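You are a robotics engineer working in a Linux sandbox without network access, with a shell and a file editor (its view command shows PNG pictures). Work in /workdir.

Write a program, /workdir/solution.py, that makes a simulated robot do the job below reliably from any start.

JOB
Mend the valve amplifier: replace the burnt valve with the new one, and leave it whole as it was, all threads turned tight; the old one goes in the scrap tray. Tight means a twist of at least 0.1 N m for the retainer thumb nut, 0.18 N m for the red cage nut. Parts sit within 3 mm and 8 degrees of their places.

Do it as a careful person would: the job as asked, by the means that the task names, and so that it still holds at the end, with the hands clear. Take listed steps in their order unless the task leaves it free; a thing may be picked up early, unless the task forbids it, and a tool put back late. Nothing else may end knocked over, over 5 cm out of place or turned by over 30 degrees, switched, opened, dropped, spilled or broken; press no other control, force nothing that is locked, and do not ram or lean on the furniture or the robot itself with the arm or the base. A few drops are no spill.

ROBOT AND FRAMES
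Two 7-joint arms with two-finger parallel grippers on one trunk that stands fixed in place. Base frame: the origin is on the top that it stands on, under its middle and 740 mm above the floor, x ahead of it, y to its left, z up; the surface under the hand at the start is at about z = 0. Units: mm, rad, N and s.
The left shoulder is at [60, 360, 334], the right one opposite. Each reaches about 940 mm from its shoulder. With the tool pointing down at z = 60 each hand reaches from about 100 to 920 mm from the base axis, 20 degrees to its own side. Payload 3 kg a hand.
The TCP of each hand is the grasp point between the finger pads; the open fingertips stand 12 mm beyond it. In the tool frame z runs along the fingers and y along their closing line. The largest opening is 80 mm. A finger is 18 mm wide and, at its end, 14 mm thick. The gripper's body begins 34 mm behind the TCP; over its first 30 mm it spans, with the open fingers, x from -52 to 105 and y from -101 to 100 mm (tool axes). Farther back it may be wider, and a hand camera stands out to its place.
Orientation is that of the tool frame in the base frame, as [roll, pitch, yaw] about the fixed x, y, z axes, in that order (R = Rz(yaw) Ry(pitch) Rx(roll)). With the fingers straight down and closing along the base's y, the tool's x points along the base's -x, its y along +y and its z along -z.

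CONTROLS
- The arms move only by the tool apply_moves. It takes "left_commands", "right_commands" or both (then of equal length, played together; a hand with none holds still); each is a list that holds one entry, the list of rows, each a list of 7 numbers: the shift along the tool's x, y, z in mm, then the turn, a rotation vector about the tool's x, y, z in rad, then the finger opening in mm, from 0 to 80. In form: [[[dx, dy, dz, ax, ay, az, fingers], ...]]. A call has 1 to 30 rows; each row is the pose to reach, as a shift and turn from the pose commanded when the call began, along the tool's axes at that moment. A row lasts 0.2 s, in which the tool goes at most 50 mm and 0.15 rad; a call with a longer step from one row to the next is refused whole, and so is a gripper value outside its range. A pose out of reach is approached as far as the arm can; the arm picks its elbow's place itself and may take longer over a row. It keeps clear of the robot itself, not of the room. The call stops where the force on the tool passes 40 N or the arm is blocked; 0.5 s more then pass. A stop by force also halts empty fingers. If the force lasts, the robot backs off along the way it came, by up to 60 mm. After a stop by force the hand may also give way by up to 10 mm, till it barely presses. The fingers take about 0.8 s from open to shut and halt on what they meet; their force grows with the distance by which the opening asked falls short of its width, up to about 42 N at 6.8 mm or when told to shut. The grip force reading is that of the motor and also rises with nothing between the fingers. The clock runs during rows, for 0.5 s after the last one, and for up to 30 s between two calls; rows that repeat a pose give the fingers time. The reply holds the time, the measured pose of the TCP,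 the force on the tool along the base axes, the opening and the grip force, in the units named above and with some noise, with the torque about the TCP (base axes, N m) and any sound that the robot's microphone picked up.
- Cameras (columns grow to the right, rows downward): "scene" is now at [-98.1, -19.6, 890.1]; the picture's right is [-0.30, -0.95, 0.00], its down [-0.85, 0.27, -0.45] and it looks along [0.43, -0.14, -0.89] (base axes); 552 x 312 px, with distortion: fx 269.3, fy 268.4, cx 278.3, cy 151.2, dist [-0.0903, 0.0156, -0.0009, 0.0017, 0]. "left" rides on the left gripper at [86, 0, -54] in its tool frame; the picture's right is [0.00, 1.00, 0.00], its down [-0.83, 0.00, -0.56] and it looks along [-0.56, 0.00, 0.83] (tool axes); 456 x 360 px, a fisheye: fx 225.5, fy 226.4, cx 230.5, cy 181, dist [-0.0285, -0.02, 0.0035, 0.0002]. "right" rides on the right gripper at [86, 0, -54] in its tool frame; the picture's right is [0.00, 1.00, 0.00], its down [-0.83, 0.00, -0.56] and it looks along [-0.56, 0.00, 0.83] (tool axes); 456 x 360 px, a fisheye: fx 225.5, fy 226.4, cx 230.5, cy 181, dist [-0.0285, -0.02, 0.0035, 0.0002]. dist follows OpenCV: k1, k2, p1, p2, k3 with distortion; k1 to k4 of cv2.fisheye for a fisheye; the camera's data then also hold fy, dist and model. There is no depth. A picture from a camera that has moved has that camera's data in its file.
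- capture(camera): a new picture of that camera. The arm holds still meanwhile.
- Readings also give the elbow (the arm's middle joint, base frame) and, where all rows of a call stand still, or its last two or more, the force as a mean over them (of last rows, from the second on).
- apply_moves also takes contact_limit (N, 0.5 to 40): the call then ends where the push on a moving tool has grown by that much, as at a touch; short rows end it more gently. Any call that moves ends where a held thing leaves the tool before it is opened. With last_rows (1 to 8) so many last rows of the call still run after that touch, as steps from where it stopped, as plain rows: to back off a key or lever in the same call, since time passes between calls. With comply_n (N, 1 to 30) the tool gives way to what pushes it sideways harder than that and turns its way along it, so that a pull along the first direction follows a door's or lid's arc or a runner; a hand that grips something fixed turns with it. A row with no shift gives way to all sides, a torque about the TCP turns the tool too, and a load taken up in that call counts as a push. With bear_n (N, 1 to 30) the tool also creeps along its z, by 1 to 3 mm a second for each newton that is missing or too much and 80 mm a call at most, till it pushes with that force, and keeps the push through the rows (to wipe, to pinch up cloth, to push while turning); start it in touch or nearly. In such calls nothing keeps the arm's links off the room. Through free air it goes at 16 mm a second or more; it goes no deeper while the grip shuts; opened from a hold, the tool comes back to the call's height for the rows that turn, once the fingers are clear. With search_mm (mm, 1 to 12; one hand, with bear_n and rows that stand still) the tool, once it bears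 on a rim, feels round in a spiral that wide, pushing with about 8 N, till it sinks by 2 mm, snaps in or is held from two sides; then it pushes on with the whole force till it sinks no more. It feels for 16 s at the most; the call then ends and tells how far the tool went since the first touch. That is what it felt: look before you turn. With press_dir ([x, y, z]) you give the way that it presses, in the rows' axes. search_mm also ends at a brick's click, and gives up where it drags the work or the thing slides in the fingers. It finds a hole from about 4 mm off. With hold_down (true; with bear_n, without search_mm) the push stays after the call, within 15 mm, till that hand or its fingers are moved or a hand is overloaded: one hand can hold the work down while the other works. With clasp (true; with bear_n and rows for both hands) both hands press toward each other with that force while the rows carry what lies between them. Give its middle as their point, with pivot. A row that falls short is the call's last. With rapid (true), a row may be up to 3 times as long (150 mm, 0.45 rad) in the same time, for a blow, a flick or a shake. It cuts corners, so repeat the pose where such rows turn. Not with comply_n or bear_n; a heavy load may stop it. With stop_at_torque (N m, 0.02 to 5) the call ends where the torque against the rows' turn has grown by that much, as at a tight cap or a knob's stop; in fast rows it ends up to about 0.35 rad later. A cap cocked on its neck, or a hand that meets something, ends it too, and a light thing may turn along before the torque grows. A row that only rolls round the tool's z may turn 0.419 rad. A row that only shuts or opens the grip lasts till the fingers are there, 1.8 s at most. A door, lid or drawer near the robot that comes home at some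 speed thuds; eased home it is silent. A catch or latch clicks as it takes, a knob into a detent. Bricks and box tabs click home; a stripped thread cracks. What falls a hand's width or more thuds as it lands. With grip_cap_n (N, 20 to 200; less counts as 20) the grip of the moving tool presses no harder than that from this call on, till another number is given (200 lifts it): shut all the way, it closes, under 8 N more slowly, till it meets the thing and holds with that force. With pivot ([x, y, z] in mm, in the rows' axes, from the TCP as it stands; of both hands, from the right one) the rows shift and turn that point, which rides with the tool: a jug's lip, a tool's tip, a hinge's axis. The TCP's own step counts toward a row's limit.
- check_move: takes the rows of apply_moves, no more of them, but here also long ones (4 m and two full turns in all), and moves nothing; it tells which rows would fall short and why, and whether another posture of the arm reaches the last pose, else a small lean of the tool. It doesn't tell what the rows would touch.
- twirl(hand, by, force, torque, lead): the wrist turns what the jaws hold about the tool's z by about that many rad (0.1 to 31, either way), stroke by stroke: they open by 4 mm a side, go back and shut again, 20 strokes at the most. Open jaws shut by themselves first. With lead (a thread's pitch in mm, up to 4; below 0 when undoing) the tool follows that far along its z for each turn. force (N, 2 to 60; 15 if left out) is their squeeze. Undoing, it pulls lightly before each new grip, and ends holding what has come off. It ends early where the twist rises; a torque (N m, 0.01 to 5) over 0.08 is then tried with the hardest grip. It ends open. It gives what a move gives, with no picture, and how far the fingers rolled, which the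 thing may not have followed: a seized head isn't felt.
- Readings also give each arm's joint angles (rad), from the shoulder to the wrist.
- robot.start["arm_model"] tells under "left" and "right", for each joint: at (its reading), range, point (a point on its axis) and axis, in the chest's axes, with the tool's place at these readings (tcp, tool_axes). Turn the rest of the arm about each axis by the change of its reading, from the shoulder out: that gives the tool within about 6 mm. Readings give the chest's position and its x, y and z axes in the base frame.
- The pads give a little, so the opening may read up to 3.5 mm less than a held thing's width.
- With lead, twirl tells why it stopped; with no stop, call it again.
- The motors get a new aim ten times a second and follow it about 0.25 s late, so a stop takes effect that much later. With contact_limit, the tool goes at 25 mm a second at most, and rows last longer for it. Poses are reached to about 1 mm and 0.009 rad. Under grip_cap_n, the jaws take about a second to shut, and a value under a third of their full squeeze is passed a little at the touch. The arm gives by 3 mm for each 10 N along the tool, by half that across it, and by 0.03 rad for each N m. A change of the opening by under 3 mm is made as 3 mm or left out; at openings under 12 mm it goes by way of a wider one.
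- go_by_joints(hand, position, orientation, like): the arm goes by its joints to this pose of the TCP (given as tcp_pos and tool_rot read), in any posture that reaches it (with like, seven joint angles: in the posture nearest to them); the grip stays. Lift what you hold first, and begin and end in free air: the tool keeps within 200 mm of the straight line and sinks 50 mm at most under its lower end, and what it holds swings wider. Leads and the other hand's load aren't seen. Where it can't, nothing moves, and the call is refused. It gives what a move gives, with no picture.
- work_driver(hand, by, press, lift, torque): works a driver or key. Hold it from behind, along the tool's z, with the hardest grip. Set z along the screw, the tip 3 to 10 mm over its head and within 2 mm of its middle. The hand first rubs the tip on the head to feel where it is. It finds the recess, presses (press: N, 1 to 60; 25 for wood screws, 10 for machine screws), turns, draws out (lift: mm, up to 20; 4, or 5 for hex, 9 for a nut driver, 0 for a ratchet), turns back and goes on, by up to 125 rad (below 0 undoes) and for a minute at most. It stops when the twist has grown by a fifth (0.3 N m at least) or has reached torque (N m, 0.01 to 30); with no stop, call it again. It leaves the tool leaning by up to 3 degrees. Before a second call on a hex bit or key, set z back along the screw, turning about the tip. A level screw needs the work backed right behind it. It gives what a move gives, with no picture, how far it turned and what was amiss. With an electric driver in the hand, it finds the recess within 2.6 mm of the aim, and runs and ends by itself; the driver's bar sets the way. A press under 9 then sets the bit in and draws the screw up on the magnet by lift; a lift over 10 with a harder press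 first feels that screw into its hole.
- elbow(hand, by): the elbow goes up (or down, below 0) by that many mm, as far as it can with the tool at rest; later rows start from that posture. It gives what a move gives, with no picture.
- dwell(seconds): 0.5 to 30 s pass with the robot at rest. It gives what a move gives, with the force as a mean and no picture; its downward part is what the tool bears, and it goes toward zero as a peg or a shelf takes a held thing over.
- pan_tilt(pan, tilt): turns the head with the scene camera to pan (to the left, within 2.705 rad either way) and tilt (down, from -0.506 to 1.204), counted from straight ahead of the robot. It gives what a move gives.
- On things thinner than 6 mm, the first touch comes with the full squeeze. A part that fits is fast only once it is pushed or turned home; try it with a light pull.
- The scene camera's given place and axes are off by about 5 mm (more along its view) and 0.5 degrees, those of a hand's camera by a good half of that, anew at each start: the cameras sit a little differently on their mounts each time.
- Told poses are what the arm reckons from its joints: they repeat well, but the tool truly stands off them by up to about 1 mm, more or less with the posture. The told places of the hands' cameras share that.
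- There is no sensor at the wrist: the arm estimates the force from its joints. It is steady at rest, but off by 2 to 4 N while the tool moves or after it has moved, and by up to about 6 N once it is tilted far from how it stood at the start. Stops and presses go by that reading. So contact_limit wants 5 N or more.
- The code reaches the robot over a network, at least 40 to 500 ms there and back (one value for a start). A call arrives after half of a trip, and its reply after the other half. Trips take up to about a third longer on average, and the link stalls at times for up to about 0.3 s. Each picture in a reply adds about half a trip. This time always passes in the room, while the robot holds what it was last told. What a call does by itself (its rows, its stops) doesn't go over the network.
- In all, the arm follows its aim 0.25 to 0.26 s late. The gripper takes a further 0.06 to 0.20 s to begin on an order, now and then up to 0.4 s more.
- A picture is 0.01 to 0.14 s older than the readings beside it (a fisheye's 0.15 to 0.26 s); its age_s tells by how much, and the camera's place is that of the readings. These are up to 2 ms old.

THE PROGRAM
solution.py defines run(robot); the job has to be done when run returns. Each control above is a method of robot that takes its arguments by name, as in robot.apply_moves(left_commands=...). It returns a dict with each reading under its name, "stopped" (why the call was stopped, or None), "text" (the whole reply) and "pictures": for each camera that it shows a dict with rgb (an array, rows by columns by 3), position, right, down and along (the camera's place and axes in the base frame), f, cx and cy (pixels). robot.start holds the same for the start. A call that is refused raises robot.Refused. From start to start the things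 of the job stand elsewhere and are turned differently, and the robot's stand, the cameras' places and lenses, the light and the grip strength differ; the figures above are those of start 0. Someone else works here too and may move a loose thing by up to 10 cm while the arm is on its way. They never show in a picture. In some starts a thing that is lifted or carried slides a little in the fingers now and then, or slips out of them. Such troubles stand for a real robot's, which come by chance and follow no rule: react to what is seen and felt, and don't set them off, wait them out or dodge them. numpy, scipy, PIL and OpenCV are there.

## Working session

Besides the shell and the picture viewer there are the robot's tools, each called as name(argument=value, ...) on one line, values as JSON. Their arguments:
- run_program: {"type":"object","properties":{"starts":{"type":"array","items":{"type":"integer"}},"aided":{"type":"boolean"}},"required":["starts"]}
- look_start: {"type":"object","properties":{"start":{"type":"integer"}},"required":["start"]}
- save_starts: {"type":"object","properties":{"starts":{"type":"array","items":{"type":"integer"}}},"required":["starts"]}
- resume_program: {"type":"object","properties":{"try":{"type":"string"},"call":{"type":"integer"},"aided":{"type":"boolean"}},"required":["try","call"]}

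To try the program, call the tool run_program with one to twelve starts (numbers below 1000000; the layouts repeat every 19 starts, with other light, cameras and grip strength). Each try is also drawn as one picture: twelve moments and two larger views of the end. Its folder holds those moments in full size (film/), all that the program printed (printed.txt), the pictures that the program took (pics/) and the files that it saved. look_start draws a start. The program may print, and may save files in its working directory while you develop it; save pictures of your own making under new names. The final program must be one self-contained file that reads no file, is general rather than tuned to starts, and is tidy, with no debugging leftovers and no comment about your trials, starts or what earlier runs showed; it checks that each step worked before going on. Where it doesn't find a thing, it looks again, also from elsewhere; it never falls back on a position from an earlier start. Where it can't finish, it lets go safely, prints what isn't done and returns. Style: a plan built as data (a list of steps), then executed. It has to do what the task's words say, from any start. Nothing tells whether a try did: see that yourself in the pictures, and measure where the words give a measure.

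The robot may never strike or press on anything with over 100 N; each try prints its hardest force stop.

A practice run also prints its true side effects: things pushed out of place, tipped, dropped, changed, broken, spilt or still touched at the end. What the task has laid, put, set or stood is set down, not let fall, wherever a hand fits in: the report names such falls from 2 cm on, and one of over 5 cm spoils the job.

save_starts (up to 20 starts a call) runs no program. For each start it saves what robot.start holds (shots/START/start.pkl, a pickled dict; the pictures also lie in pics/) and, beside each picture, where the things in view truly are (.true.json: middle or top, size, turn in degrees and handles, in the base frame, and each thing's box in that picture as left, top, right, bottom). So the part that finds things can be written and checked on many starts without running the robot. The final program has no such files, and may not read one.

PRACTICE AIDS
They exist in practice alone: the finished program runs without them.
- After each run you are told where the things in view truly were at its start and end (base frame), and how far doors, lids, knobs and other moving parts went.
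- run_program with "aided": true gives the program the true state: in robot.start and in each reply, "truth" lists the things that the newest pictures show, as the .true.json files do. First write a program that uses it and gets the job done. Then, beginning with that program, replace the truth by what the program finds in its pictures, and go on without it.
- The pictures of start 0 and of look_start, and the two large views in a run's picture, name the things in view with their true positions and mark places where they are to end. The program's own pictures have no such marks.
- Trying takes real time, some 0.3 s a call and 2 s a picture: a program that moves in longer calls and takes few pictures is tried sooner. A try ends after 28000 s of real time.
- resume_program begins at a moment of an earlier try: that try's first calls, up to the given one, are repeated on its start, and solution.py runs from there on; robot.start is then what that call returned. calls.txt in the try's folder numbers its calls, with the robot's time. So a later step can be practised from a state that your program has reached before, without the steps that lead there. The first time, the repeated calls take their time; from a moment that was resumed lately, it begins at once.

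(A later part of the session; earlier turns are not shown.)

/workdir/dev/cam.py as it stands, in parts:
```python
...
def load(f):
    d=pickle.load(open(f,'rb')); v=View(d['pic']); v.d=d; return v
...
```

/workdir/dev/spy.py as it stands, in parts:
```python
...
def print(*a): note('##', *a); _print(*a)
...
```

```bash
cd /workdir; cat src/a_core.py src/b_vis.py
```

```text
"""Replace the burnt valve of the amplifier with the new one and put everything else back.

The left hand does the work, guided by its own camera. The right hand holds the new valve
while the left one changes its grip. Lengths are in mm, angles in rad, in the base frame.
"""
import contextlib
import functools
import itertools
import math
from dataclasses import dataclass, replace

import cv2
import numpy as np
from scipy.optimize import least_squares, minimize
from scipy.spatial.transform import Rotation

rad = math.radians
TURN = 2 * math.pi
UP = np.array([0.0, 0.0, 1.0])
TOOL_DOWN = np.diag([-1.0, 1.0, -1.0])
SHOULDERS = {"left": np.array([60.0, 360.0, 334.0]), "right": np.array([60.0, -360.0, 334.0])}
CAMERA = np.array([86.0, 0.0, -54.0])       # a hand's camera in its tool frame
TIP = 12.0                                  # the fingertips stand this far beyond the TCP
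HARDEST = 200                               # the grip cap that leaves the full squeeze


class Trouble(Exception):
    """A step did not work out."""


class OutOfReach(Trouble):
    """An arm fell short of a pose."""


# ---------------------------------------------------------------- geometry

def vec(*values):
    return np.array(values, float)


def heading(angle):
    return vec(math.cos(angle), math.sin(angle), 0.0)


def angle_of(direction):
    return math.atan2(direction[1], direction[0])


def wrap(angle, near=0.0):
    return near + (angle - near + math.pi) % TURN - math.pi


def turn(rotation_vector):
    return Rotation.from_rotvec(rotation_vector).as_matrix()


def rotvec(matrix):
    return Rotation.from_matrix(matrix).as_rotvec()


def roll_pitch_yaw(axes):
    yaw = angle_of(axes[:, 0])
    rest = turn(-UP * yaw) @ axes
    return [math.atan2(-rest[1, 2], rest[1, 1]), math.atan2(-rest[2, 0], rest[0, 0]), yaw]


def level(point, z):
    return vec(point[0], point[1], z)


def apart(points, point):
    """Distance as seen from above."""
    return np.linalg.norm(points[..., :2] - point[:2], axis=-1)


def off_line(points, start, end):
    """Distance, as seen from above, from the stretch between two points."""
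    way, offsets = (end - start)[:2], points[..., :2] - start[:2]
    share = np.clip(offsets @ way / (way @ way + 1e-9), 0, 1)
    return np.linalg.norm(offsets - share[..., None] * way, axis=-1)


def pointing_down(yaw, tilt=0.0):
    """Tool axes. At yaw 0 the fingers close along y, the camera toward the robot; tilt lifts the camera."""
    return turn(UP * yaw) @ TOOL_DOWN @ turn(vec(0, tilt, 0))


def swing_and_yaw(axes):
    """Split tool axes into a yaw about the vertical and the swing away from it that follows."""
    across = np.cross(-UP, axes[:, 2])
    size = np.linalg.norm(across)
    swing = across * math.atan2(size, -axes[2, 2]) / (size + 1e-12)
    return swing, angle_of(-turn(swing).T @ axes[:, 0])


def leg(start, start_axes, end, end_axes, step):
    """Poses along a straight line, close enough together to be rows."""
    spin = rotvec(start_axes.T @ end_axes)
    count = max(1, math.ceil(np.linalg.norm(end - start) / step), math.ceil(np.linalg.norm(spin) / 0.145))
    return [(start + share * (end - start), start_axes @ turn(share * spin))
            for share in np.arange(1, count + 1) / count]


# ---------------------------------------------------------------- hands

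class Hand:
    """One arm. It keeps the commanded pose (the aim), as all rows count from there."""

    WRIST = (rad(-186), rad(94))        # the left tool's yaw, counted from the arm's bearing
    CAUGHT = 0.75                       # no roll needs this much torque
    FOLDED = 335.0                      # nearer to its shoulder the hand may meet the robot's body
    ROLLING = 190.0                     # lower down near its shoulder a long roll swings the whole forearm round

    def __init__(self, robot, side):
        self.robot, self.side = robot, side
        self.sign = 1 if side == "left" else -1
        self.reply = robot.start
        self.opening = 80.0
        self.carried_width = None
        self.resync()

    def read(self, name):
        return np.array(self.reply[f"{self.side}_{name}"], float)

    @property
    def pos(self):
        return self.read("tcp_pos")

    @property
    def axes(self):
        return Rotation.from_euler("xyz", self.read("tool_rot")).as_matrix()

    @property
    def yaw(self):
        """The commanded yaw, unwrapped as the wrist stands."""
        near = self.bearing(self.aim) + self.sign * self.read("joint angles")[6]
        return wrap(swing_and_yaw(self.aim_axes)[1], near)

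    def resync(self):
        self.aim, self.aim_axes = self.pos, self.axes

    def bearing(self, point):
        return angle_of(point - SHOULDERS[self.side])

    def yaw_range(self, point):
        return sorted(self.bearing(point) + self.sign * end for end in self.WRIST)

    def can_turn_to(self, yaw, point, stretch=0.0):
        low, high = self.yaw_range(point)
        return low - stretch <= wrap(yaw, (low + high) / 2) <= high + stretch

    def tilts_easily(self, position, axes):
        """Low over the table, the wrist allows a far tilt only away from the shoulder."""
        tilt = np.linalg.norm(axes[:2, 2])
        return tilt < 0.47 or -axes[:, 2] @ heading(self.bearing(position)) > 0.55 * tilt

    def play(self, rows, **options):
        """Run rows. Returns whether a touch that was asked for ended them."""
        rows = [[float(value) for value in row] for row in rows]
        self.reply = self.robot.apply_moves(**{self.side + "_commands": [rows]}, **options)
        stopped = self.reply["stopped"]
        self.opening = rows[-1][6]
        self.aim = self.aim + self.aim_axes @ rows[-1][:3]
        self.aim_axes = self.aim_axes @ turn(rows[-1][3:6])
        miss = max(np.linalg.norm(self.pos - self.aim), 100 * np.linalg.norm(rotvec(self.axes.T @ self.aim_axes)))
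        if stopped or "bear_n" in options or miss > 6:
            self.resync()
        if self.carried_width and ("held thing" in (stopped or "") or not self.holds(self.carried_width)):
            self.carried_width = None
            raise Trouble(f"the {self.side} hand lost what it held")
        if stopped and not options.keys() & {"contact_limit", "bear_n"}:
            raise Trouble(stopped)
        if not stopped and miss > (6 if "out of reach" in self.reply["text"] else 25) and "bear_n" not in options:
            raise OutOfReach(f"the {self.side} arm falls short")
        return bool(stopped)

    def row_to(self, position, axes):
        return [*(self.aim_axes.T @ (position - self.aim)), *rotvec(self.aim_axes.T @ axes), self.opening]

    def follow(self, poses, **options):
        """Pass through (position, axes) poses, one to a row."""
        while poses:
            rows = [self.row_to(*pose) for pose in poses[:30]]
            rows = list(itertools.takewhile(lambda row: np.linalg.norm(row[3:6]) < 2.6, rows))
            poses = poses[len(rows):]
            if self.play(rows, **options):
                return True
        return False

    def go(self, position, axes=None, step=30.0, **options):
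        axes = self.aim_axes if axes is None else axes
        return self.follow(leg(self.aim, self.aim_axes, position, axes, step), **options)

    def feel(self, position, step=2.5, limit=8):
        """Creep toward a place. Returns whether the hand met something on the way."""
        return self.go(position, step=step, contact_limit=limit)

    def back_off(self, distance, step=25.0):
        self.go(self.aim - distance * self.aim_axes[:, 2], step=step)

    def route(self, position, axes, floor=lambda *pose: 0.0, bow=0.0):
        """Poses that lead up, across and down. On the way the hand turns as the wrist allows,
        stays above the floor, a function of its pose, and swerves sideways by that share of the distance."""
        way = level(position - self.aim, 0)
        swing, yaw = swing_and_yaw(self.aim_axes)[0], self.yaw
        end_swing, end_yaw = swing_and_yaw(axes)
        end_yaw = wrap(end_yaw, np.mean(self.yaw_range(position)))
        angle, length = abs(end_yaw - yaw) + np.linalg.norm(end_swing - swing), np.linalg.norm(way)
        shares = np.linspace(0, 1, 1 + max(1, math.ceil(length * (1 + abs(bow)) / 36), math.ceil(angle / 0.145)))
        shoulder = level(SHOULDERS[self.side], 0)
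        points = self.aim + np.outer(shares, way) + np.outer(bow * np.sin(math.pi * shares), np.cross(UP, way))
        radii = apart(points, shoulder)
        least = np.interp(shares, (0, 0.2, 0.8, 1), np.minimum((radii[0], np.inf, np.inf, radii[-1]), self.FOLDED))
        points = shoulder + (points - shoulder) * np.maximum(least / radii, 1)[:, None]
        track = [(point, turn(swing + share * (end_swing - swing)) @ pointing_down(yaw + share * (end_yaw - yaw)))
                 for point, share in zip(points, shares)]
        heights = np.maximum([floor(*pose) for pose in track], min(self.aim[2], position[2]))
        if abs(end_yaw - yaw) > rad(80) and not self.carried_width:
            heights = np.maximum(heights, self.ROLLING * (radii < 560))
        heights[[0, -1]] = np.maximum(heights[[0, -1]], (self.aim[2], position[2]))
        heights = (heights - 0.8 * length * np.abs(shares - shares[:, None])).max(axis=1)
        tops = [(level(point, height), turned) for (point, turned), height in zip(track, heights)]
        across = [pose for start, end in zip(tops[:1] + tops, tops + tops[-1:]) for pose in leg(*start, *end, 48)]
        near = level(position, min(heights[-1], position[2] + 36))
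        return (leg(self.aim, self.aim_axes, *tops[0], 30) + across
                + leg(*tops[-1], near, axes, 30) + leg(near, axes, position, axes, 12))

    def reaches(self, poses):
        rows = np.array([self.row_to(*pose) for pose in poses[::-3][::-1][-30:]])
        for before, spin in zip(rows[:, 3:6], rows[1:, 3:6]):
            if np.linalg.norm(spin - before) > math.pi:     # past a half turn, the turn goes on the same way round
                spin *= 1 - TURN / np.linalg.norm(spin)
        return "fall short" not in self.robot.check_move(**{self.side + "_commands": [rows.tolist()]})["text"]

    def travel(self, position, axes, height=0.0):
        self.follow(self.route(position, axes, lambda *pose: height))

    def swing_to(self, position, axes, joints):
        """Go to a pose in the posture nearest to the given joint angles, or else straight there."""
        try:
            self.reply = self.robot.go_by_joints(hand=self.side, position=position.tolist(),
                                                 orientation=roll_pitch_yaw(axes), like=joints)
        except self.robot.Refused:
            self.go(position, axes)
        self.resync()
        if np.linalg.norm(self.pos - position) > 10:
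            raise Trouble(f"the {self.side} arm did not reach its posture")

    def settle(self, position, axes):
        """Take up a pose in free air exactly. The arm ignores tiny steps, so it comes from behind."""
        behind = position - 4 * axes[:, 2]
        for _ in range(3):
            self.follow(leg(self.aim, self.aim_axes, behind, axes, 25) + [(behind, axes)] + [(position, axes)] * 2)
            miss = self.pos - position
            if np.linalg.norm(miss) < 0.5:
                return
            self.aim = self.aim + 0.8 * miss
        if np.linalg.norm(miss) > 3:
            raise Trouble(f"the {self.side} hand cannot take up its pose")

    def holds(self, width):
        return abs(self.read("grip_width") - width) < 4.5

    def fingers(self, opening, **options):
        self.carried_width, shutting = None, opening < self.read("grip_width")
        try:
            self.play([[0, 0, 0, 0, 0, 0, opening]], **options)
        except Trouble:     # a jolt as the fingers let go halts them
            if shutting:
                raise
            self.play([[0, 0, 0, 0, 0, 0, opening]], **options)

    def grip(self, width, squeeze):
        """Shut the fingers. Returns whether they hold something that wide."""
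        self.fingers(0, grip_cap_n=squeeze)
        self.carried_width = width if self.holds(width) else None
        return self.carried_width is not None

    def roll_rows(self, yaw, opening, shift=(0, 0, 0)):
        angle = yaw - self.yaw
        return [[*shift, 0, 0, -part, opening]
                for part in np.linspace(0, angle, 1 + max(1, math.ceil(abs(angle) / 0.41)))[1:]]

    def roll_to(self, yaw):
        self.play(self.roll_rows(yaw, self.opening), stop_at_torque=self.CAUGHT)

    def wind_back(self, yaw, opening, height):
        """Open, take up the height, yield a little to a sideways push and roll to a yaw."""
        push = level(self.read("force"), 0)
        shift = self.aim_axes.T @ (UP * (height - self.aim[2]) + 0.07 * push * (np.linalg.norm(push) > 5))
        self.carried_width = None
        self.play([[0, 0, 0, 0, 0, 0, opening], [*shift, 0, 0, 0, opening]]
                  + self.roll_rows(yaw, opening, shift), stop_at_torque=self.CAUGHT)
        if np.linalg.norm(self.pos - self.aim) > 2.5:
            raise Trouble("the open fingers catch on something")

    def twirl(self, angle, torque, pitch):
        """Turn a nut in with a light grip, and on with the hardest one once it meets its seat.
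        Returns whether the twist rose to the torque, and whether the seat was felt at all."""
        self.reply = self.robot.twirl(hand=self.side, by=angle, force=20, torque=torque, lead=pitch)
        self.opening, self.carried_width = float(self.read("grip_width")), None
        self.resync()
        return "torque asked for" in (self.reply["stopped"] or ""), self.reply["strokes"] > 1

    def picture(self):
        return self.robot.capture(camera=self.side)["pictures"][self.side]


# ---------------------------------------------------------------- pictures

class View:
    """A picture with its camera. The mount is a small shift and turn of the camera in its own axes."""

    def __init__(self, picture, mount=np.zeros(6)):
        self.picture = picture
        self.rgb = picture["rgb"].astype(np.float32)
        told = np.array([picture["right"], picture["down"], picture["along"]], float).T
        told = Rotation.from_matrix(told).as_matrix()
        self.eye = np.array(picture["position"], float) + told @ mount[:3]
        self.axes = told @ turn(mount[3:])
        self.focal = vec(picture["f"], picture["fy"])
        self.centre = vec(picture["cx"], picture["cy"])

    def project(self, points):
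        """Pixels of points; those outside the lens's field get a pixel outside the picture."""
        seen = (np.asarray(points, float) - self.eye) @ self.axes
        k = self.picture["dist"]
        off_axis = np.hypot(seen[..., 0], seen[..., 1]) + 1e-9
        angle = np.arctan2(off_axis, seen[..., 2])
        if self.picture["model"] == "fisheye":
            bent = angle * np.polyval([k[3], k[2], k[1], k[0], 1], angle ** 2)
        else:
            bent = np.tan(angle) * np.polyval([k[4], k[1], k[0], 1], np.tan(angle) ** 2)
        pixels = seen[..., :2] * (bent / off_axis)[..., None] * self.focal + self.centre
        return np.where((angle < 1.0)[..., None], pixels, -100.0)

    def sees(self, points):
        """Whether points lie within the picture; of a hand's camera, in the part clear of the fingers."""
        height, width = self.rgb.shape[:2]
        pixels = self.project(points)
        bottom = 0.65 * height if self.picture["model"] == "fisheye" else height
        return ((pixels > 2) & (pixels < vec(width, bottom) - 2)).all(-1)

    def sample(self, points):
        """Colours at a grid of points, black where they are out of sight."""
        pixels = self.project(points).astype(np.float32)
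        return np.clip(cv2.remap(self.rgb, pixels[..., 0], pixels[..., 1], cv2.INTER_CUBIC), 0, 255)


class Chart:
    """A view laid flat on the level plane through a point: rows run along y, columns along x."""

    def __init__(self, view, middle, reach, cell):
        self.middle, self.cell, self.half = np.array(middle, float), cell, round(reach / cell)
        steps = np.arange(-self.half, self.half + 1) * cell
        self.points = self.middle + np.stack([*np.meshgrid(steps, steps), np.zeros((steps.size,) * 2)], -1)
        self.rgb = view.sample(self.points)
        self.seen = view.sees(self.points)

    def blur(self, layer, sigma):
        """A mean over the surroundings that leaves out what is out of sight."""
        weight = self.seen.astype(np.float32)
        return blur(layer * weight, sigma / self.cell) / np.maximum(blur(weight, sigma / self.cell), 0.05)

    def point(self, column, row):
        return self.middle + vec(column - self.half, row - self.half, 0) * self.cell

    def near(self, points, distance):
        """The cells within a distance of any of the points, as seen from above."""
        marks = np.zeros(self.seen.shape, np.uint8)
        for x, y in np.round((points - self.middle)[:, :2] / self.cell + self.half):
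            cv2.circle(marks, (int(x), int(y)), math.ceil(distance / self.cell), 1, -1)
        return marks > 0

    def lookup(self, layer, points):
        cells = ((points - self.middle)[..., :2] / self.cell + self.half).astype(np.float32)
        cells = cells.reshape(1, -1, 2) if cells.ndim < 3 else cells
        values = cv2.remap(layer, cells[..., 0], cells[..., 1], cv2.INTER_LINEAR, borderMode=cv2.BORDER_REPLICATE)
        return values.reshape(points.shape[:-1])


def redness(rgb):
    red, green, blue = np.moveaxis(rgb, -1, 0)
    return (red - green - 1.5 * np.abs(green - blue)) / (red + 25)


def yellowness(rgb):
    red, green, blue = np.moveaxis(rgb, -1, 0)
    return (np.minimum(red, 1.35 * green) - blue) / (red + 25)


def blur(image, sigma):
    return cv2.GaussianBlur(image, (0, 0), sigma)


def disc(radius):
    return cv2.getStructuringElement(cv2.MORPH_ELLIPSE, (2 * round(radius) + 1,) * 2)


def edge_field(rgb, sigma):
    """Edges as doubled-angle vectors, whose length levels off at 1 for a clear edge."""
    smooth = blur(np.log(rgb + 30), sigma)
    gx, gy = (cv2.Sobel(smooth, cv2.CV_32F, *order) * sigma / 8 for order in ((1, 0), (0, 1)))
    strength = (gx * gx + gy * gy).sum(-1)
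    field = np.stack([(gx * gx - gy * gy).sum(-1), (2 * gx * gy).sum(-1)], -1)
    return field / (np.sqrt(strength + 1e-9) * (np.sqrt(strength) + 0.08))[..., None]


def circle(radius, x=0.0, span=math.pi, facing=0.0, squash=1.0):
    """An outline: rows of x, y and the direction across the edge, about a millimetre apart."""
    angles = facing + np.linspace(-span, span, max(24, round(2 * span * radius)), endpoint=False)
    cos, sin = np.cos(angles), np.sin(angles)
    return np.column_stack([x + radius * squash * cos, radius * sin, np.arctan2(squash * sin, cos)])


def lengthwise(start, end, *offsets):
    return np.array([(x, sign * y, math.pi / 2) for x in np.arange(start, end + 0.1)
                     for y in offsets for sign in (-1, 1)])


def crosswise(reach, *places):
    return np.array([(x, y, 0.0) for x in places for y in np.arange(-reach, reach + 0.1)])


def slots(places, direction=0.0):
    """Narrow slots across an outline, at both sides of its middle. A quarter turn stands for their absence."""
    return np.array([(sign * x + edge, y, direction) for x in places for sign in (-1, 1)
                     for edge in (-1.5, 1.5) for y in np.linspace(-14, 14, 6)])


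def placed(outline, x, y, yaw):
    """The outline's points in the plane and the doubled-angle vectors of its edges."""
    points = np.column_stack([outline[:, :2], np.zeros(len(outline))]) @ turn(UP * yaw).T + vec(x, y, 0)
    across = 2 * (outline[:, 2] + yaw)
    return points, np.column_stack([np.cos(across), np.sin(across)])


def extent(outline):
    return np.linalg.norm(outline[:, :2], axis=1).max()


def match_outline(views, outline, around, reach, yaws, cell, cues=lambda charts: {}):
    """How well a level outline lies on the edges that the views agree on, at best, with its place and yaw.
    The function `cues` gives layers of bonuses, each with the place along the outline's x at which it counts."""
    size = extent(outline)
    charts = [Chart(view, around, reach + size + 4 * cell, cell) for view in views]
    chart, bonuses = charts[0], cues(charts)
    field = np.mean([edge_field(chart.rgb, 1.5) for chart in charts], axis=0)
    half = math.ceil(size / cell) + 1
    best = (-np.inf, None)
    for yaw in yaws:
        points, edges = placed(outline, 0, 0, yaw)
        xs, ys = (np.round(points[:, :2] / cell).astype(int) + half).T
        stamp = np.zeros((2 * half + 1, 2 * half + 1, 2), np.float32)
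        np.add.at(stamp, (ys, xs), edges / len(edges))
        scores = cv2.matchTemplate(field, stamp, cv2.TM_CCORR)
        for along, layer in bonuses.items():
            x, y, _ = np.round(along * heading(yaw) / cell).astype(int) + half
            scores += layer[y:y + len(scores), x:x + len(scores)]
        _, score, _, (column, row) = cv2.minMaxLoc(scores)
        if score > best[0]:
            best = score, vec(*chart.point(column + half, row + half)[:2], yaw * size)
    layers = cv2.split(field)

    def misfit(pose):
        points, edges = placed(outline, pose[0], pose[1], pose[2] / size)
        return -np.mean(sum(chart.lookup(layer, points) * edge for layer, edge in zip(layers, edges.T)))

    fit = minimize(misfit, best[1], method="Nelder-Mead",
                   options={"initial_simplex": best[1] + cell * np.eye(4, 3), "xatol": 0.03})
    return best[0] + misfit(best[1]) - fit.fun, level(fit.x, around[2]), fit.x[2] / size


def peaks(chart, response, spacing, count):
    """The points of a chart's highest peaks, the highest first."""
    size = 2 * round(spacing / chart.cell) + 1
    tops = response == cv2.dilate(response, np.ones((size, size), np.uint8))
    return chart.points[tops][np.argsort(-response[tops])[:count]]


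def middle_of_peak(places, response, share):
    return np.average(places, weights=np.maximum(response - share * response.max(), 1e-9))


def blobs(chart, mask):
    """The points of each connected patch of a mask, the largest first."""
    count, labels = cv2.connectedComponents(mask.astype(np.uint8))
    sizes = np.bincount(labels.ravel())
    return [chart.points[labels == label] for label in sorted(range(1, count), key=lambda n: -sizes[n])[:12]]


def fit_disc(view, guess, radius, colour):
    """The middle of a round top, from its far rim, where its colour gives way to the background."""
    middle, radii = np.array(guess, float), np.linspace(radius - 3.5, radius + 3.5, 36)
    for _ in range(4):
        angles = angle_of(middle - view.eye) + np.linspace(-1.6, 1.6, 48)
        spokes = np.column_stack([np.cos(angles), np.sin(angles), 0 * angles])
        tint = view.sample(middle + spokes[:, None] * radii[None, :, None]) @ colour
        inside, outside = tint[:, :6].mean(1, keepdims=True), tint[:, -6:].mean(1, keepdims=True)
        share = np.clip((tint - outside) / np.maximum(inside - outside, 5), 0, 1).mean(1)
        rim = (middle + spokes * (radii[0] + 7 * share)[:, None])[:, :2]
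        fit = least_squares(lambda xy: np.linalg.norm(rim - xy, axis=1) - radius, middle[:2],
                            loss="cauchy", f_scale=0.25)
        middle = level(fit.x, middle[2])
    sound = (np.abs(fit.fun) < 0.7) & (inside - outside > 12).ravel()
    return middle, sound.mean()
```

```bash
cd /workdir; ls runs/042_start136/pics; sed -n '30,110p' runs/042_start136/calls.txt | cut -c1-200 | tail -32
```

```text
000_left.json
000_left.png
000_right.json
000_right.png
000_scene.json
000_scene.png
006_left.json
006_left.png
010_left.json
010_left.png
014_left.json
014_left.png
017_left.json
017_left.png
021_left.json
021_left.png
025_left.json
025_left.png
029_left.json
029_left.png
033_left.json
033_left.png
038_left.json
038_left.png
042_left.json
042_left.png
045_left.json
045_left.png
105_left.json
105_left.png
68 148.8 s apply_moves
69 150.2 s apply_moves
70 153.5 s apply_moves
71 154.7 s apply_moves
72 156.5 s apply_moves
73 157.8 s apply_moves
74 158.4 s check_move
75 163.6 s apply_moves
76 167.1 s apply_moves
77 168.6 s apply_moves
78 170.1 s apply_moves
79 170.6 s check_move
80 173.0 s apply_moves
81 173.5 s capture
82 174.2 s check_move
83 178.7 s apply_moves
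84 180.5 s apply_moves
85 182.3 s apply_moves
86 184.0 s apply_moves
87 188.1 s apply_moves
88 190.3 s apply_moves
89 192.8 s apply_moves
90 193.4 s check_move
91 199.6 s apply_moves
92 201.6 s apply_moves
93 202.2 s check_move
94 204.8 s apply_moves
95 206.7 s apply_moves
96 207.2 s check_move
97 211.7 s apply_moves
98 213.5 s apply_moves
99 216.2 s apply_moves
```

```bash
cd /workdir; ls runs/042_start136/film; sed -n '1,200p' runs/042_start136/calls.txt | grep -n -v -E "apply_moves|check_move" | head -30; tail -25 runs/042_start136/calls.txt; cat runs/042_start136/pics/105_left.json | head -c 900
```

```text
00_0s.png
01_19s.png
02_30s.png
03_50s.png
04_70s.png
05_82s.png
06_101s.png
07_117s.png
08_142s.png
09_167s.png
10_190s.png
11_216s.png
2:2 5.5 s go_by_joints
5:5 9.9 s capture
8:8 14.9 s capture
11:11 19.7 s capture
14:14 24.6 s capture
17:17 29.8 s capture
20:20 34.6 s capture
23:23 38.8 s capture
26:26 44.3 s capture
30:30 54.6 s capture
33:33 59.0 s capture
36:36 63.7 s capture
81:81 173.5 s capture
75 163.6 s apply_moves
76 167.1 s apply_moves
77 168.6 s apply_moves
78 170.1 s apply_moves
79 170.6 s check_move
80 173.0 s apply_moves
81 173.5 s capture
82 174.2 s check_move
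83 178.7 s apply_moves
84 180.5 s apply_moves
85 182.3 s apply_moves
86 184.0 s apply_moves
87 188.1 s apply_moves
88 190.3 s apply_moves
89 192.8 s apply_moves
90 193.4 s check_move
91 199.6 s apply_moves
92 201.6 s apply_moves
93 202.2 s check_move
94 204.8 s apply_moves
95 206.7 s apply_moves
96 207.2 s check_move
97 211.7 s apply_moves
98 213.5 s apply_moves
99 216.2 s apply_moves
{"position": [429.5, 387.1, 144.4], "right": [1.0, 0.0038, 0.005], "down": [0.002, -0.9456, 0.3253], "along": [0.006, -0.3253, -0.9456], "f": 225.5, "cx": 230.5, "cy": 181.0, "fy": 226.4, "dist": [-0.0285, -0.02, 0.0035, 0.0002], "model": "fisheye", "age_s": 0.188}
```

View /workdir/runs/042_start136/film.png

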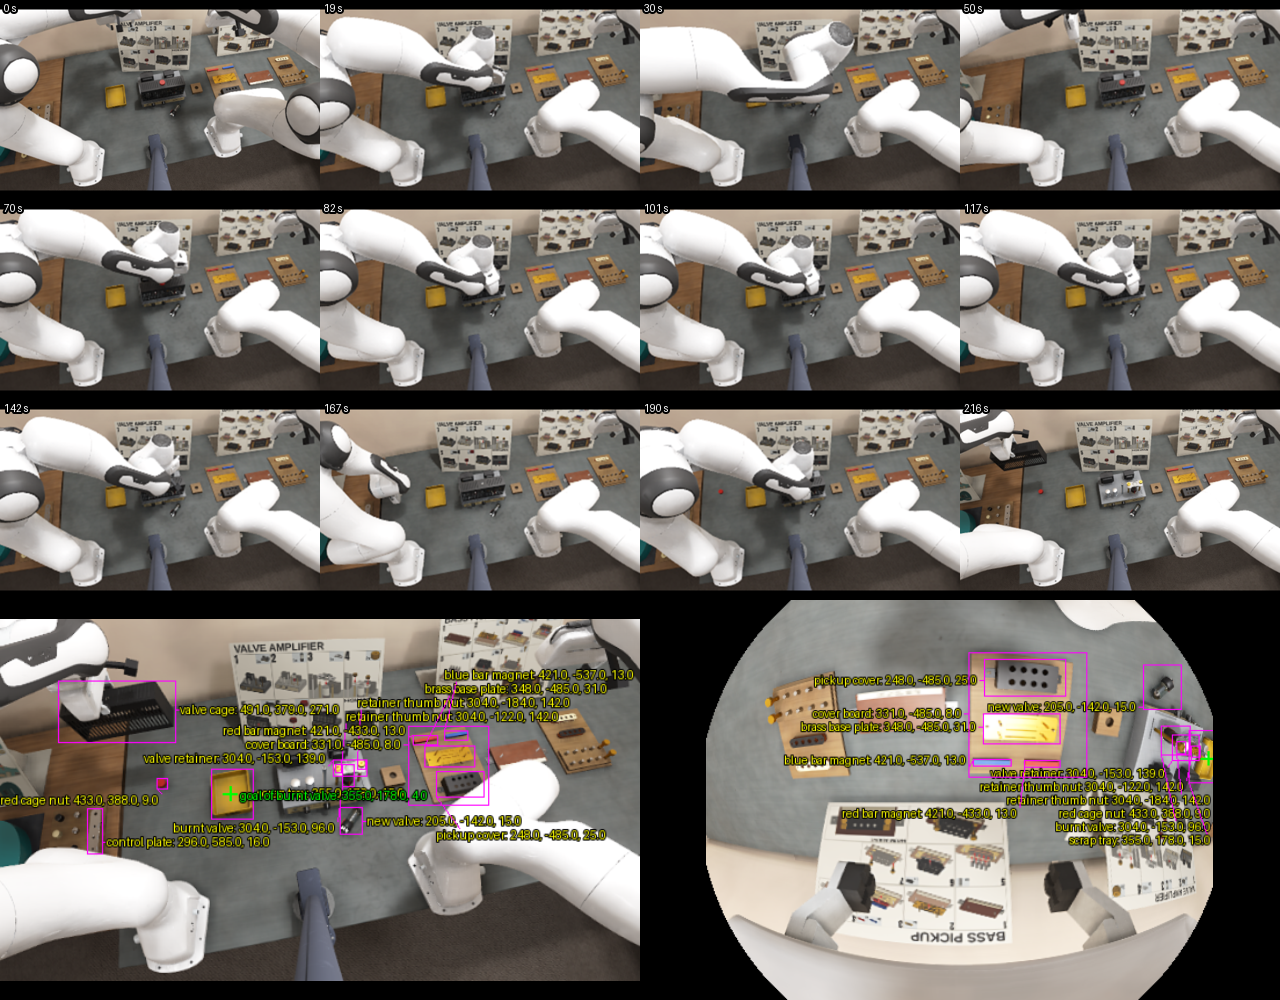

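```bash
cd /workdir; python3 - <<'E'
import json,glob
f=sorted(glob.glob('shots/0/pics/*scene*.true.json')+glob.glob('shots/0/*.true.json'))
print(f)
for t in json.load(open(f[0])) if isinstance(json.load(open(f[0])),list) else json.load(open(f[0])).get('things',[]):
    if 'cage' in t['name']: print(t)
E
python3 - <<'E'
from PIL import Image
im=Image.open('/workdir/runs/042_start136/film/11_216s.png'); print(im.size)
im.crop((0,0,im.size[0]//2,im.size[1]*2//3)).resize((im.size[0]*2,im.size[1]*8//3),Image.LANCZOS).save('/workdir/dev/v136.png')
E
```

```text
['shots/0/pics/000_scene.true.json']
{'name': 'valve cage', 'centre': [304.0, -88.0, 107.0], 'size': [224.0, 54.0, 109.0], 'yaw': -90.0, 'tilt': 0, 'foot_top_z': [52.0, 161.0], 'box': [223, 128, 298, 176]}
{'name': 'red cage nut', 'centre': [304.0, -88.0, 170.0], 'size': [28.0, 28.0, 17.0], 'yaw': -90.0, 'tilt': 0, 'foot_top_z': [161.0, 178.0], 'box': [256, 137, 265, 147]}
(640, 400)
```

View /workdir/dev/v136.png

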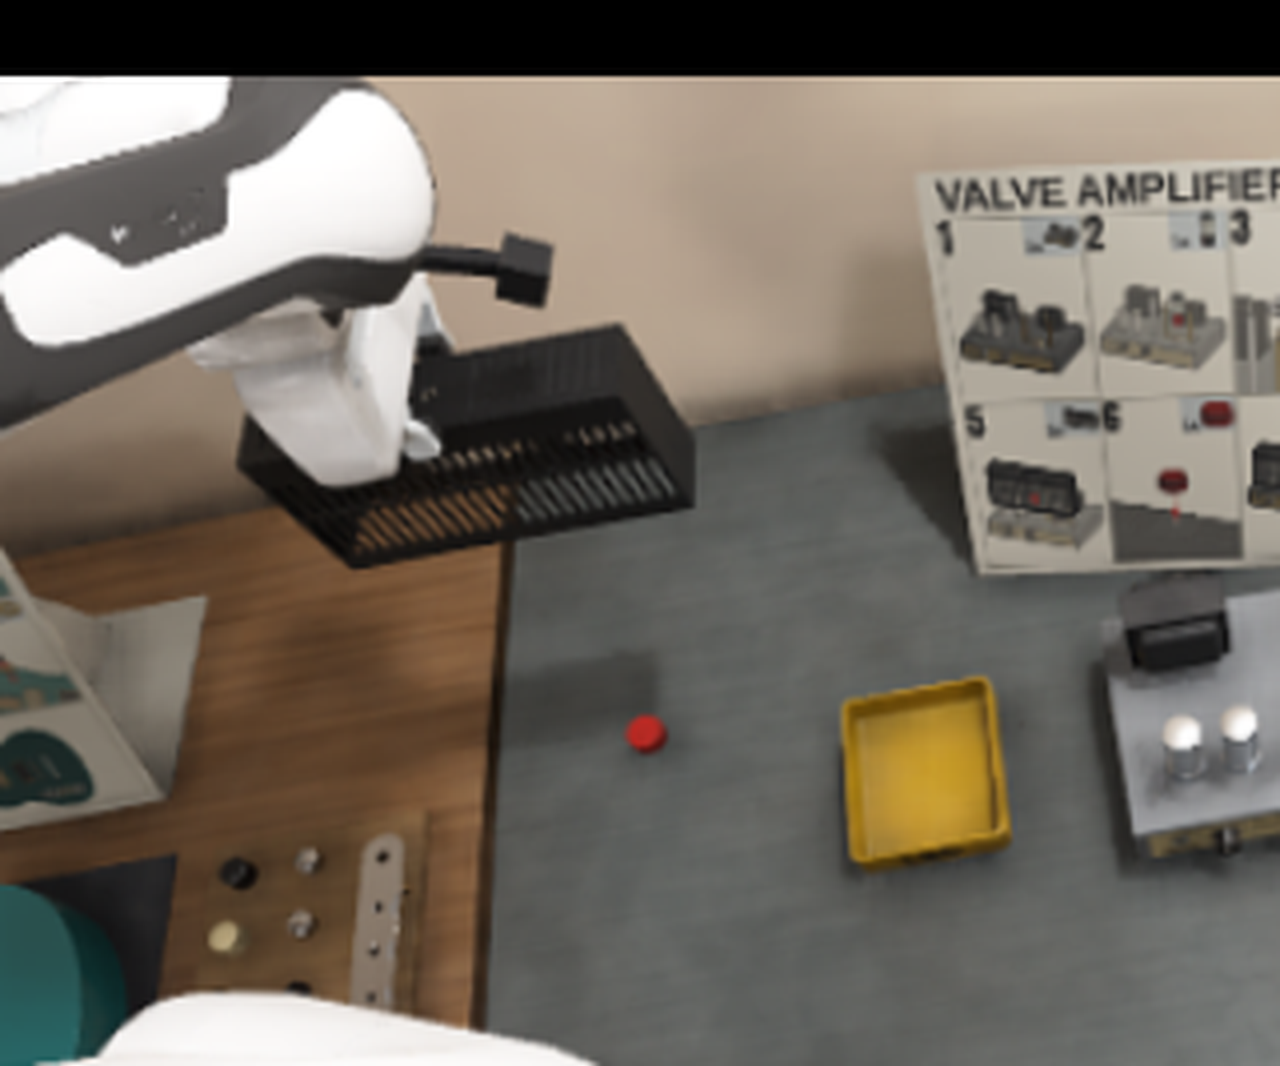

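```bash
cd /workdir; python3 - <<'E'
import json,glob,numpy as np
from PIL import Image, ImageDraw
fs=sorted(glob.glob('runs/042_start141/pics/*_left.json'),key=lambda f:int(f.split('/')[-1].split('_')[0]))
P=[(f,json.load(open(f))) for f in fs]
print(len(P))
for i,(f,j) in enumerate(P):
    if 95<i<150: print(i,f.split('/')[-1],np.round(j['position']),np.round(j['along'],2))
E
grep -n capture runs/042_start141/calls.txt | sed -n '95,125p' | tr '\n' ';'
```

```text
427
96 819_left.json [517. -33. 494.] [-0.32 -0.08 -0.94]
97 823_left.json [260. 128. 448.] [-0.03 -0.33 -0.94]
98 826_left.json [260. -24. 449.] [-0.1  -0.31 -0.94]
99 829_left.json [298.  52. 448.] [-0.04 -0.33 -0.94]
100 832_left.json [170. 113. 525.] [-0.12 -0.31 -0.94]
101 835_left.json [170.  13. 524.] [-0.15 -0.29 -0.94]
102 838_left.json [194.  63. 524.] [-0.12 -0.31 -0.94]
103 841_left.json [281. 136. 448.] [-0.   -0.33 -0.94]
104 844_left.json [282. -16. 448.] [-0.09 -0.32 -0.94]
105 847_left.json [320.  60. 448.] [-0.03 -0.33 -0.94]
106 850_left.json [273. 123. 478.] [-0.02 -0.33 -0.94]
107 853_left.json [272. -29. 478.] [-0.09 -0.32 -0.94]
108 856_left.json [311.  47. 478.] [-0.04 -0.33 -0.94]
109 859_left.json [463. 550. 524.] [ 0.31 -0.11 -0.94]
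110 862_left.json [463. 450. 525.] [ 0.28 -0.17 -0.94]
111 865_left.json [489. 500. 524.] [ 0.15  0.29 -0.94]
112 869_left.json [376. 435. 448.] [ 0.28 -0.17 -0.94]
113 872_left.json [376. 283. 449.] [ 0.17 -0.28 -0.94]
114 875_left.json [414. 360. 448.] [ 0.23 -0.23 -0.95]
115 878_left.json [391. 441. 478.] [ 0.28 -0.17 -0.94]
116 881_left.json [391. 289. 478.] [ 0.18 -0.28 -0.94]
117 884_left.json [430. 366. 478.] [ 0.24 -0.23 -0.94]
118 887_left.json [298. -58. 525.] [-0.08 -0.32 -0.94]
119 890_left.json [ 298. -158.  525.] [-0.33  0.06 -0.94]
120 893_left.json [ 323. -108.  524.] [-0.09 -0.32 -0.94]
121 896_left.json [255. 116. 449.] [-0.03 -0.33 -0.94]
122 899_left.json [255. -36. 449.] [-0.1  -0.31 -0.95]
123 902_left.json [294.  40. 449.] [-0.05 -0.32 -0.95]
124 905_left.json [258.  89. 479.] [-0.05 -0.32 -0.94]
125 908_left.json [258. -63. 479.] [-0.11 -0.31 -0.95]
126 911_left.json [296.  14. 478.] [-0.06 -0.33 -0.94]
127 917_left.json [270. 113. 400.] [ 0.32 -0.03 -0.95]
128 920_left.json [269.  12. 400.] [ 0.32 -0.08 -0.94]
129 923_left.json [294.  62. 400.] [ 0.33 -0.04 -0.94]
130 926_left.json [328. 279. 448.] [ 0.29  0.16 -0.94]
131 929_left.json [328. 128. 449.] [ 0.33  0.03 -0.94]
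132 932_left.json [367. 204. 448.] [ 0.31  0.1  -0.94]
133 935_left.json [342. 254. 524.] [ 0.3   0.14 -0.94]
134 938_left.json [342. 154. 524.] [ 0.33  0.05 -0.94]
135 941_left.json [366. 204. 524.] [ 0.31  0.1  -0.94]
136 944_left.json [276. 157. 501.] [ 0.33  0.01 -0.94]
137 947_left.json [275.   5. 501.] [ 0.32 -0.08 -0.94]
138 950_left.json [313.  81. 501.] [ 0.33 -0.02 -0.94]
139 953_left.json [278. 169. 531.] [ 0.33  0.02 -0.94]
140 956_left.json [278.  17. 531.] [ 0.32 -0.08 -0.94]
141 959_left.json [317.  93. 531.] [ 0.33 -0.01 -0.94]
142 962_left.json [362. 311. 524.] [ 0.27  0.19 -0.94]
143 966_left.json [363. 211. 525.] [ 0.31  0.1  -0.95]
144 969_left.json [388. 261. 525.] [ 0.29  0.15 -0.95]
145 972_left.json [271. 168. 463.] [ 0.33  0.01 -0.94]
146 975_left.json [271.  16. 464.] [ 0.32 -0.08 -0.94]
147 978_left.json [309.  92. 464.] [ 0.33 -0.01 -0.94]
148 981_left.json [282. 171. 516.] [ 0.33  0.02 -0.94]
149 984_left.json [282.  18. 516.] [ 0.32 -0.07 -0.94]
758:758 1311.8 s capture;761:761 1314.2 s capture;764:764 1333.7 s capture;767:767 1336.5 s capture;770:770 1338.9 s capture;773:773 1342.9 s capture;776:776 1345.3 s capture;779:779 1347.5 s capture;782:782 1353.9 s capture;785:785 1356.8 s capture;788:788 1359.2 s capture;791:791 1366.7 s capture;794:794 1369.5 s capture;797:797 1371.9 s capture;800:800 1388.6 s capture;803:803 1391.2 s capture;806:806 1396.0 s capture;809:809 1404.5 s capture;812:812 1407.3 s capture;815:815 1409.8 s capture;818:818 1417.3 s capture;821:821 1420.1 s capture;824:824 1422.5 s capture;827:827 1438.5 s capture;830:830 1442.9 s capture;833:833 1447.3 s capture;836:836 1454.4 s capture;839:839 1457.2 s capture;842:842 1459.6 s capture;845:845 1466.9 s capture;848:848 1469.7 s capture;
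```

```bash
cd /workdir; python3 - <<'E'
import json,glob,numpy as np
fs=sorted(glob.glob('runs/042_start132/pics/*_left.json'),key=lambda f:int(f.split('/')[-1].split('_')[0]))
P=[(f,json.load(open(f))) for f in fs]
for i,(f,j) in enumerate(P):
    if 20<i<45: print(i,f.split('/')[-1],np.round(j['position']),np.round(j['along'],2))
E
awk '{print $1,$2,$4}' runs/042_start132/calls.txt | sed -n '255,310p' | tr '\n' ';'
```

```text
21 287_left.json [520. 374. 264.] [-0.    0.33 -0.94]
22 307_left.json [458. 374. 223.] [-0.    0.33 -0.94]
23 321_left.json [218.  10. 400.] [-0.12 -0.31 -0.95]
24 324_left.json [218. -90. 400.] [-0.14 -0.3  -0.94]
25 327_left.json [242. -40. 401.] [-0.11 -0.31 -0.94]
26 330_left.json [232. -64. 216.] [-0.31 -0.12 -0.94]
27 333_left.json [ 231. -146.  215.] [-0.14 -0.3  -0.94]
28 336_left.json [ 253. -105.  216.] [ 0.3  -0.13 -0.95]
29 340_left.json [226. -55. 385.] [-0.12 -0.31 -0.94]
30 343_left.json [ 228. -156.  385.] [-0.15 -0.29 -0.94]
31 346_left.json [ 252. -105.  386.] [-0.12 -0.3  -0.94]
32 355_left.json [ 166. -209.  222.] [-0.12  0.31 -0.94]
33 358_left.json [ 167. -292.  222.] [-0.11  0.31 -0.94]
34 363_left.json [ 187. -250.  222.] [ 0.31  0.12 -0.94]
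35 411_left.json [ 124. -194.  214.] [-0.04  0.33 -0.94]
36 415_left.json [ 123. -276.  214.] [ 0.32  0.09 -0.94]
37 423_left.json [ 144. -236.  214.] [-0.11  0.32 -0.94]
38 464_left.json [292. 237. 379.] [ 0.1  -0.32 -0.94]
39 475_left.json [290. 239. 380.] [ 0.1  -0.32 -0.94]
40 479_left.json [270. 280. 215.] [ 0.13 -0.3  -0.94]
41 482_left.json [270. 198. 216.] [ 0.04 -0.33 -0.94]
42 485_left.json [292. 238. 215.] [ 0.1  -0.32 -0.94]
43 488_left.json [219.  12. 400.] [ 0.13 -0.3  -0.94]
44 491_left.json [219. -88. 400.] [ 0.11 -0.31 -0.94]
255 474.8 apply_moves;256 478.3 apply_moves;257 480.1 apply_moves;258 482.4 apply_moves;259 482.7 check_move;260 487.4 apply_moves;261 490.5 apply_moves;262 493.4 apply_moves;263 494.5 apply_moves;264 495.6 apply_moves;265 495.8 check_move;266 498.3 apply_moves;267 498.5 capture;268 498.8 check_move;269 504.9 apply_moves;270 506.4 apply_moves;271 507.9 apply_moves;272 509.4 apply_moves;273 513.3 apply_moves;274 514.9 apply_moves;275 516.8 apply_moves;276 517.9 apply_moves;277 519.2 apply_moves;278 519.4 check_move;279 523.3 apply_moves;280 523.5 capture;281 523.8 check_move;282 526.1 apply_moves;283 526.3 capture;284 526.6 check_move;285 528.7 apply_moves;286 528.9 capture;287 529.6 check_move;288 533.8 apply_moves;289 534.1 capture;290 534.4 check_move;291 537.5 apply_moves;292 537.6 capture;293 537.9 check_move;294 542.9 apply_moves;295 543.1 capture;296 543.7 check_move;297 548.7 apply_moves;298 548.9 capture;299 549.1 check_move;300 551.5 apply_moves;301 551.7 capture;302 552.0 check_move;303 554.1 apply_moves;304 554.3 capture;305 566.9 check_move;306 567.1 check_move;307 567.3 check_move;308 567.5 check_move;309 567.7 check_move;310 567.9 check_move;
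```

```bash
cd /workdir; python3 - <<'E'
from PIL import Image
ns=[935,938,941,962,966,969]
W=Image.new('RGB',(456*3,360*2))
for i,n in enumerate(ns): W.paste(Image.open(f'runs/042_start141/pics/{n}_left.png'),(456*(i%3),360*(i//3)))
W.save('dev/v141.png')
E
python3 - <<'E'
import json,glob,numpy as np
fs=sorted(glob.glob('/workdir/runs/042_start141/pics/*_left.json'),key=lambda f:int(f.split('/')[-1].split('_')[0]))
P=[(f,json.load(open(f))) for f in fs]
for i,(f,j) in enumerate(P):
    if 50<i<97: print(i,f.split('/')[-1][:-10],np.round(j['position']),end='; ')
E
```

```text
51 510 [448. 531.  88.]; 52 519 [362. 443.  88.]; 53 542 [304. -34. 293.]; 54 588 [270. 109. 400.]; 55 591 [270.  10. 400.]; 56 594 [295.  60. 401.]; 57 597 [573. 444. 195.]; 58 600 [572. 530.  88.]; 59 610 [489. 443.  88.]; 60 634 [305.  27. 293.]; 61 702 [305.  -4. 316.]; 62 705 [270. 111. 400.]; 63 708 [270.  11. 400.]; 64 711 [295.  61. 401.]; 65 714 [538. 601. 354.]; 66 717 [452. 602. 183.]; 67 730 [270. 111. 400.]; 68 734 [270.  12. 400.]; 69 737 [295.  61. 400.]; 70 740 [329. 280. 448.]; 71 743 [328. 128. 448.]; 72 746 [367. 205. 448.]; 73 749 [342. 254. 524.]; 74 752 [341. 154. 524.]; 75 755 [367. 204. 524.]; 76 758 [272. 156. 501.]; 77 761 [274.   4. 501.]; 78 764 [311.  80. 500.]; 79 767 [351. 345. 486.]; 80 770 [351. 193. 486.]; 81 773 [389. 269. 486.]; 82 777 [361. 311. 525.]; 83 780 [360. 211. 524.]; 84 783 [386. 261. 524.]; 85 786 [272. 168. 486.]; 86 789 [272.  16. 486.]; 87 792 [310.  92. 486.]; 88 795 [364. 196. 456.]; 89 798 [364.  44. 456.]; 90 801 [402. 120. 456.]; 91 804 [319.  52. 524.]; 92 807 [318. -49. 525.]; 93 810 [344.   1. 524.]; 94 813 [480.  43. 494.]; 95 816 [ 480. -109.  494.]; 96 819 [517. -33. 494.]; 
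```

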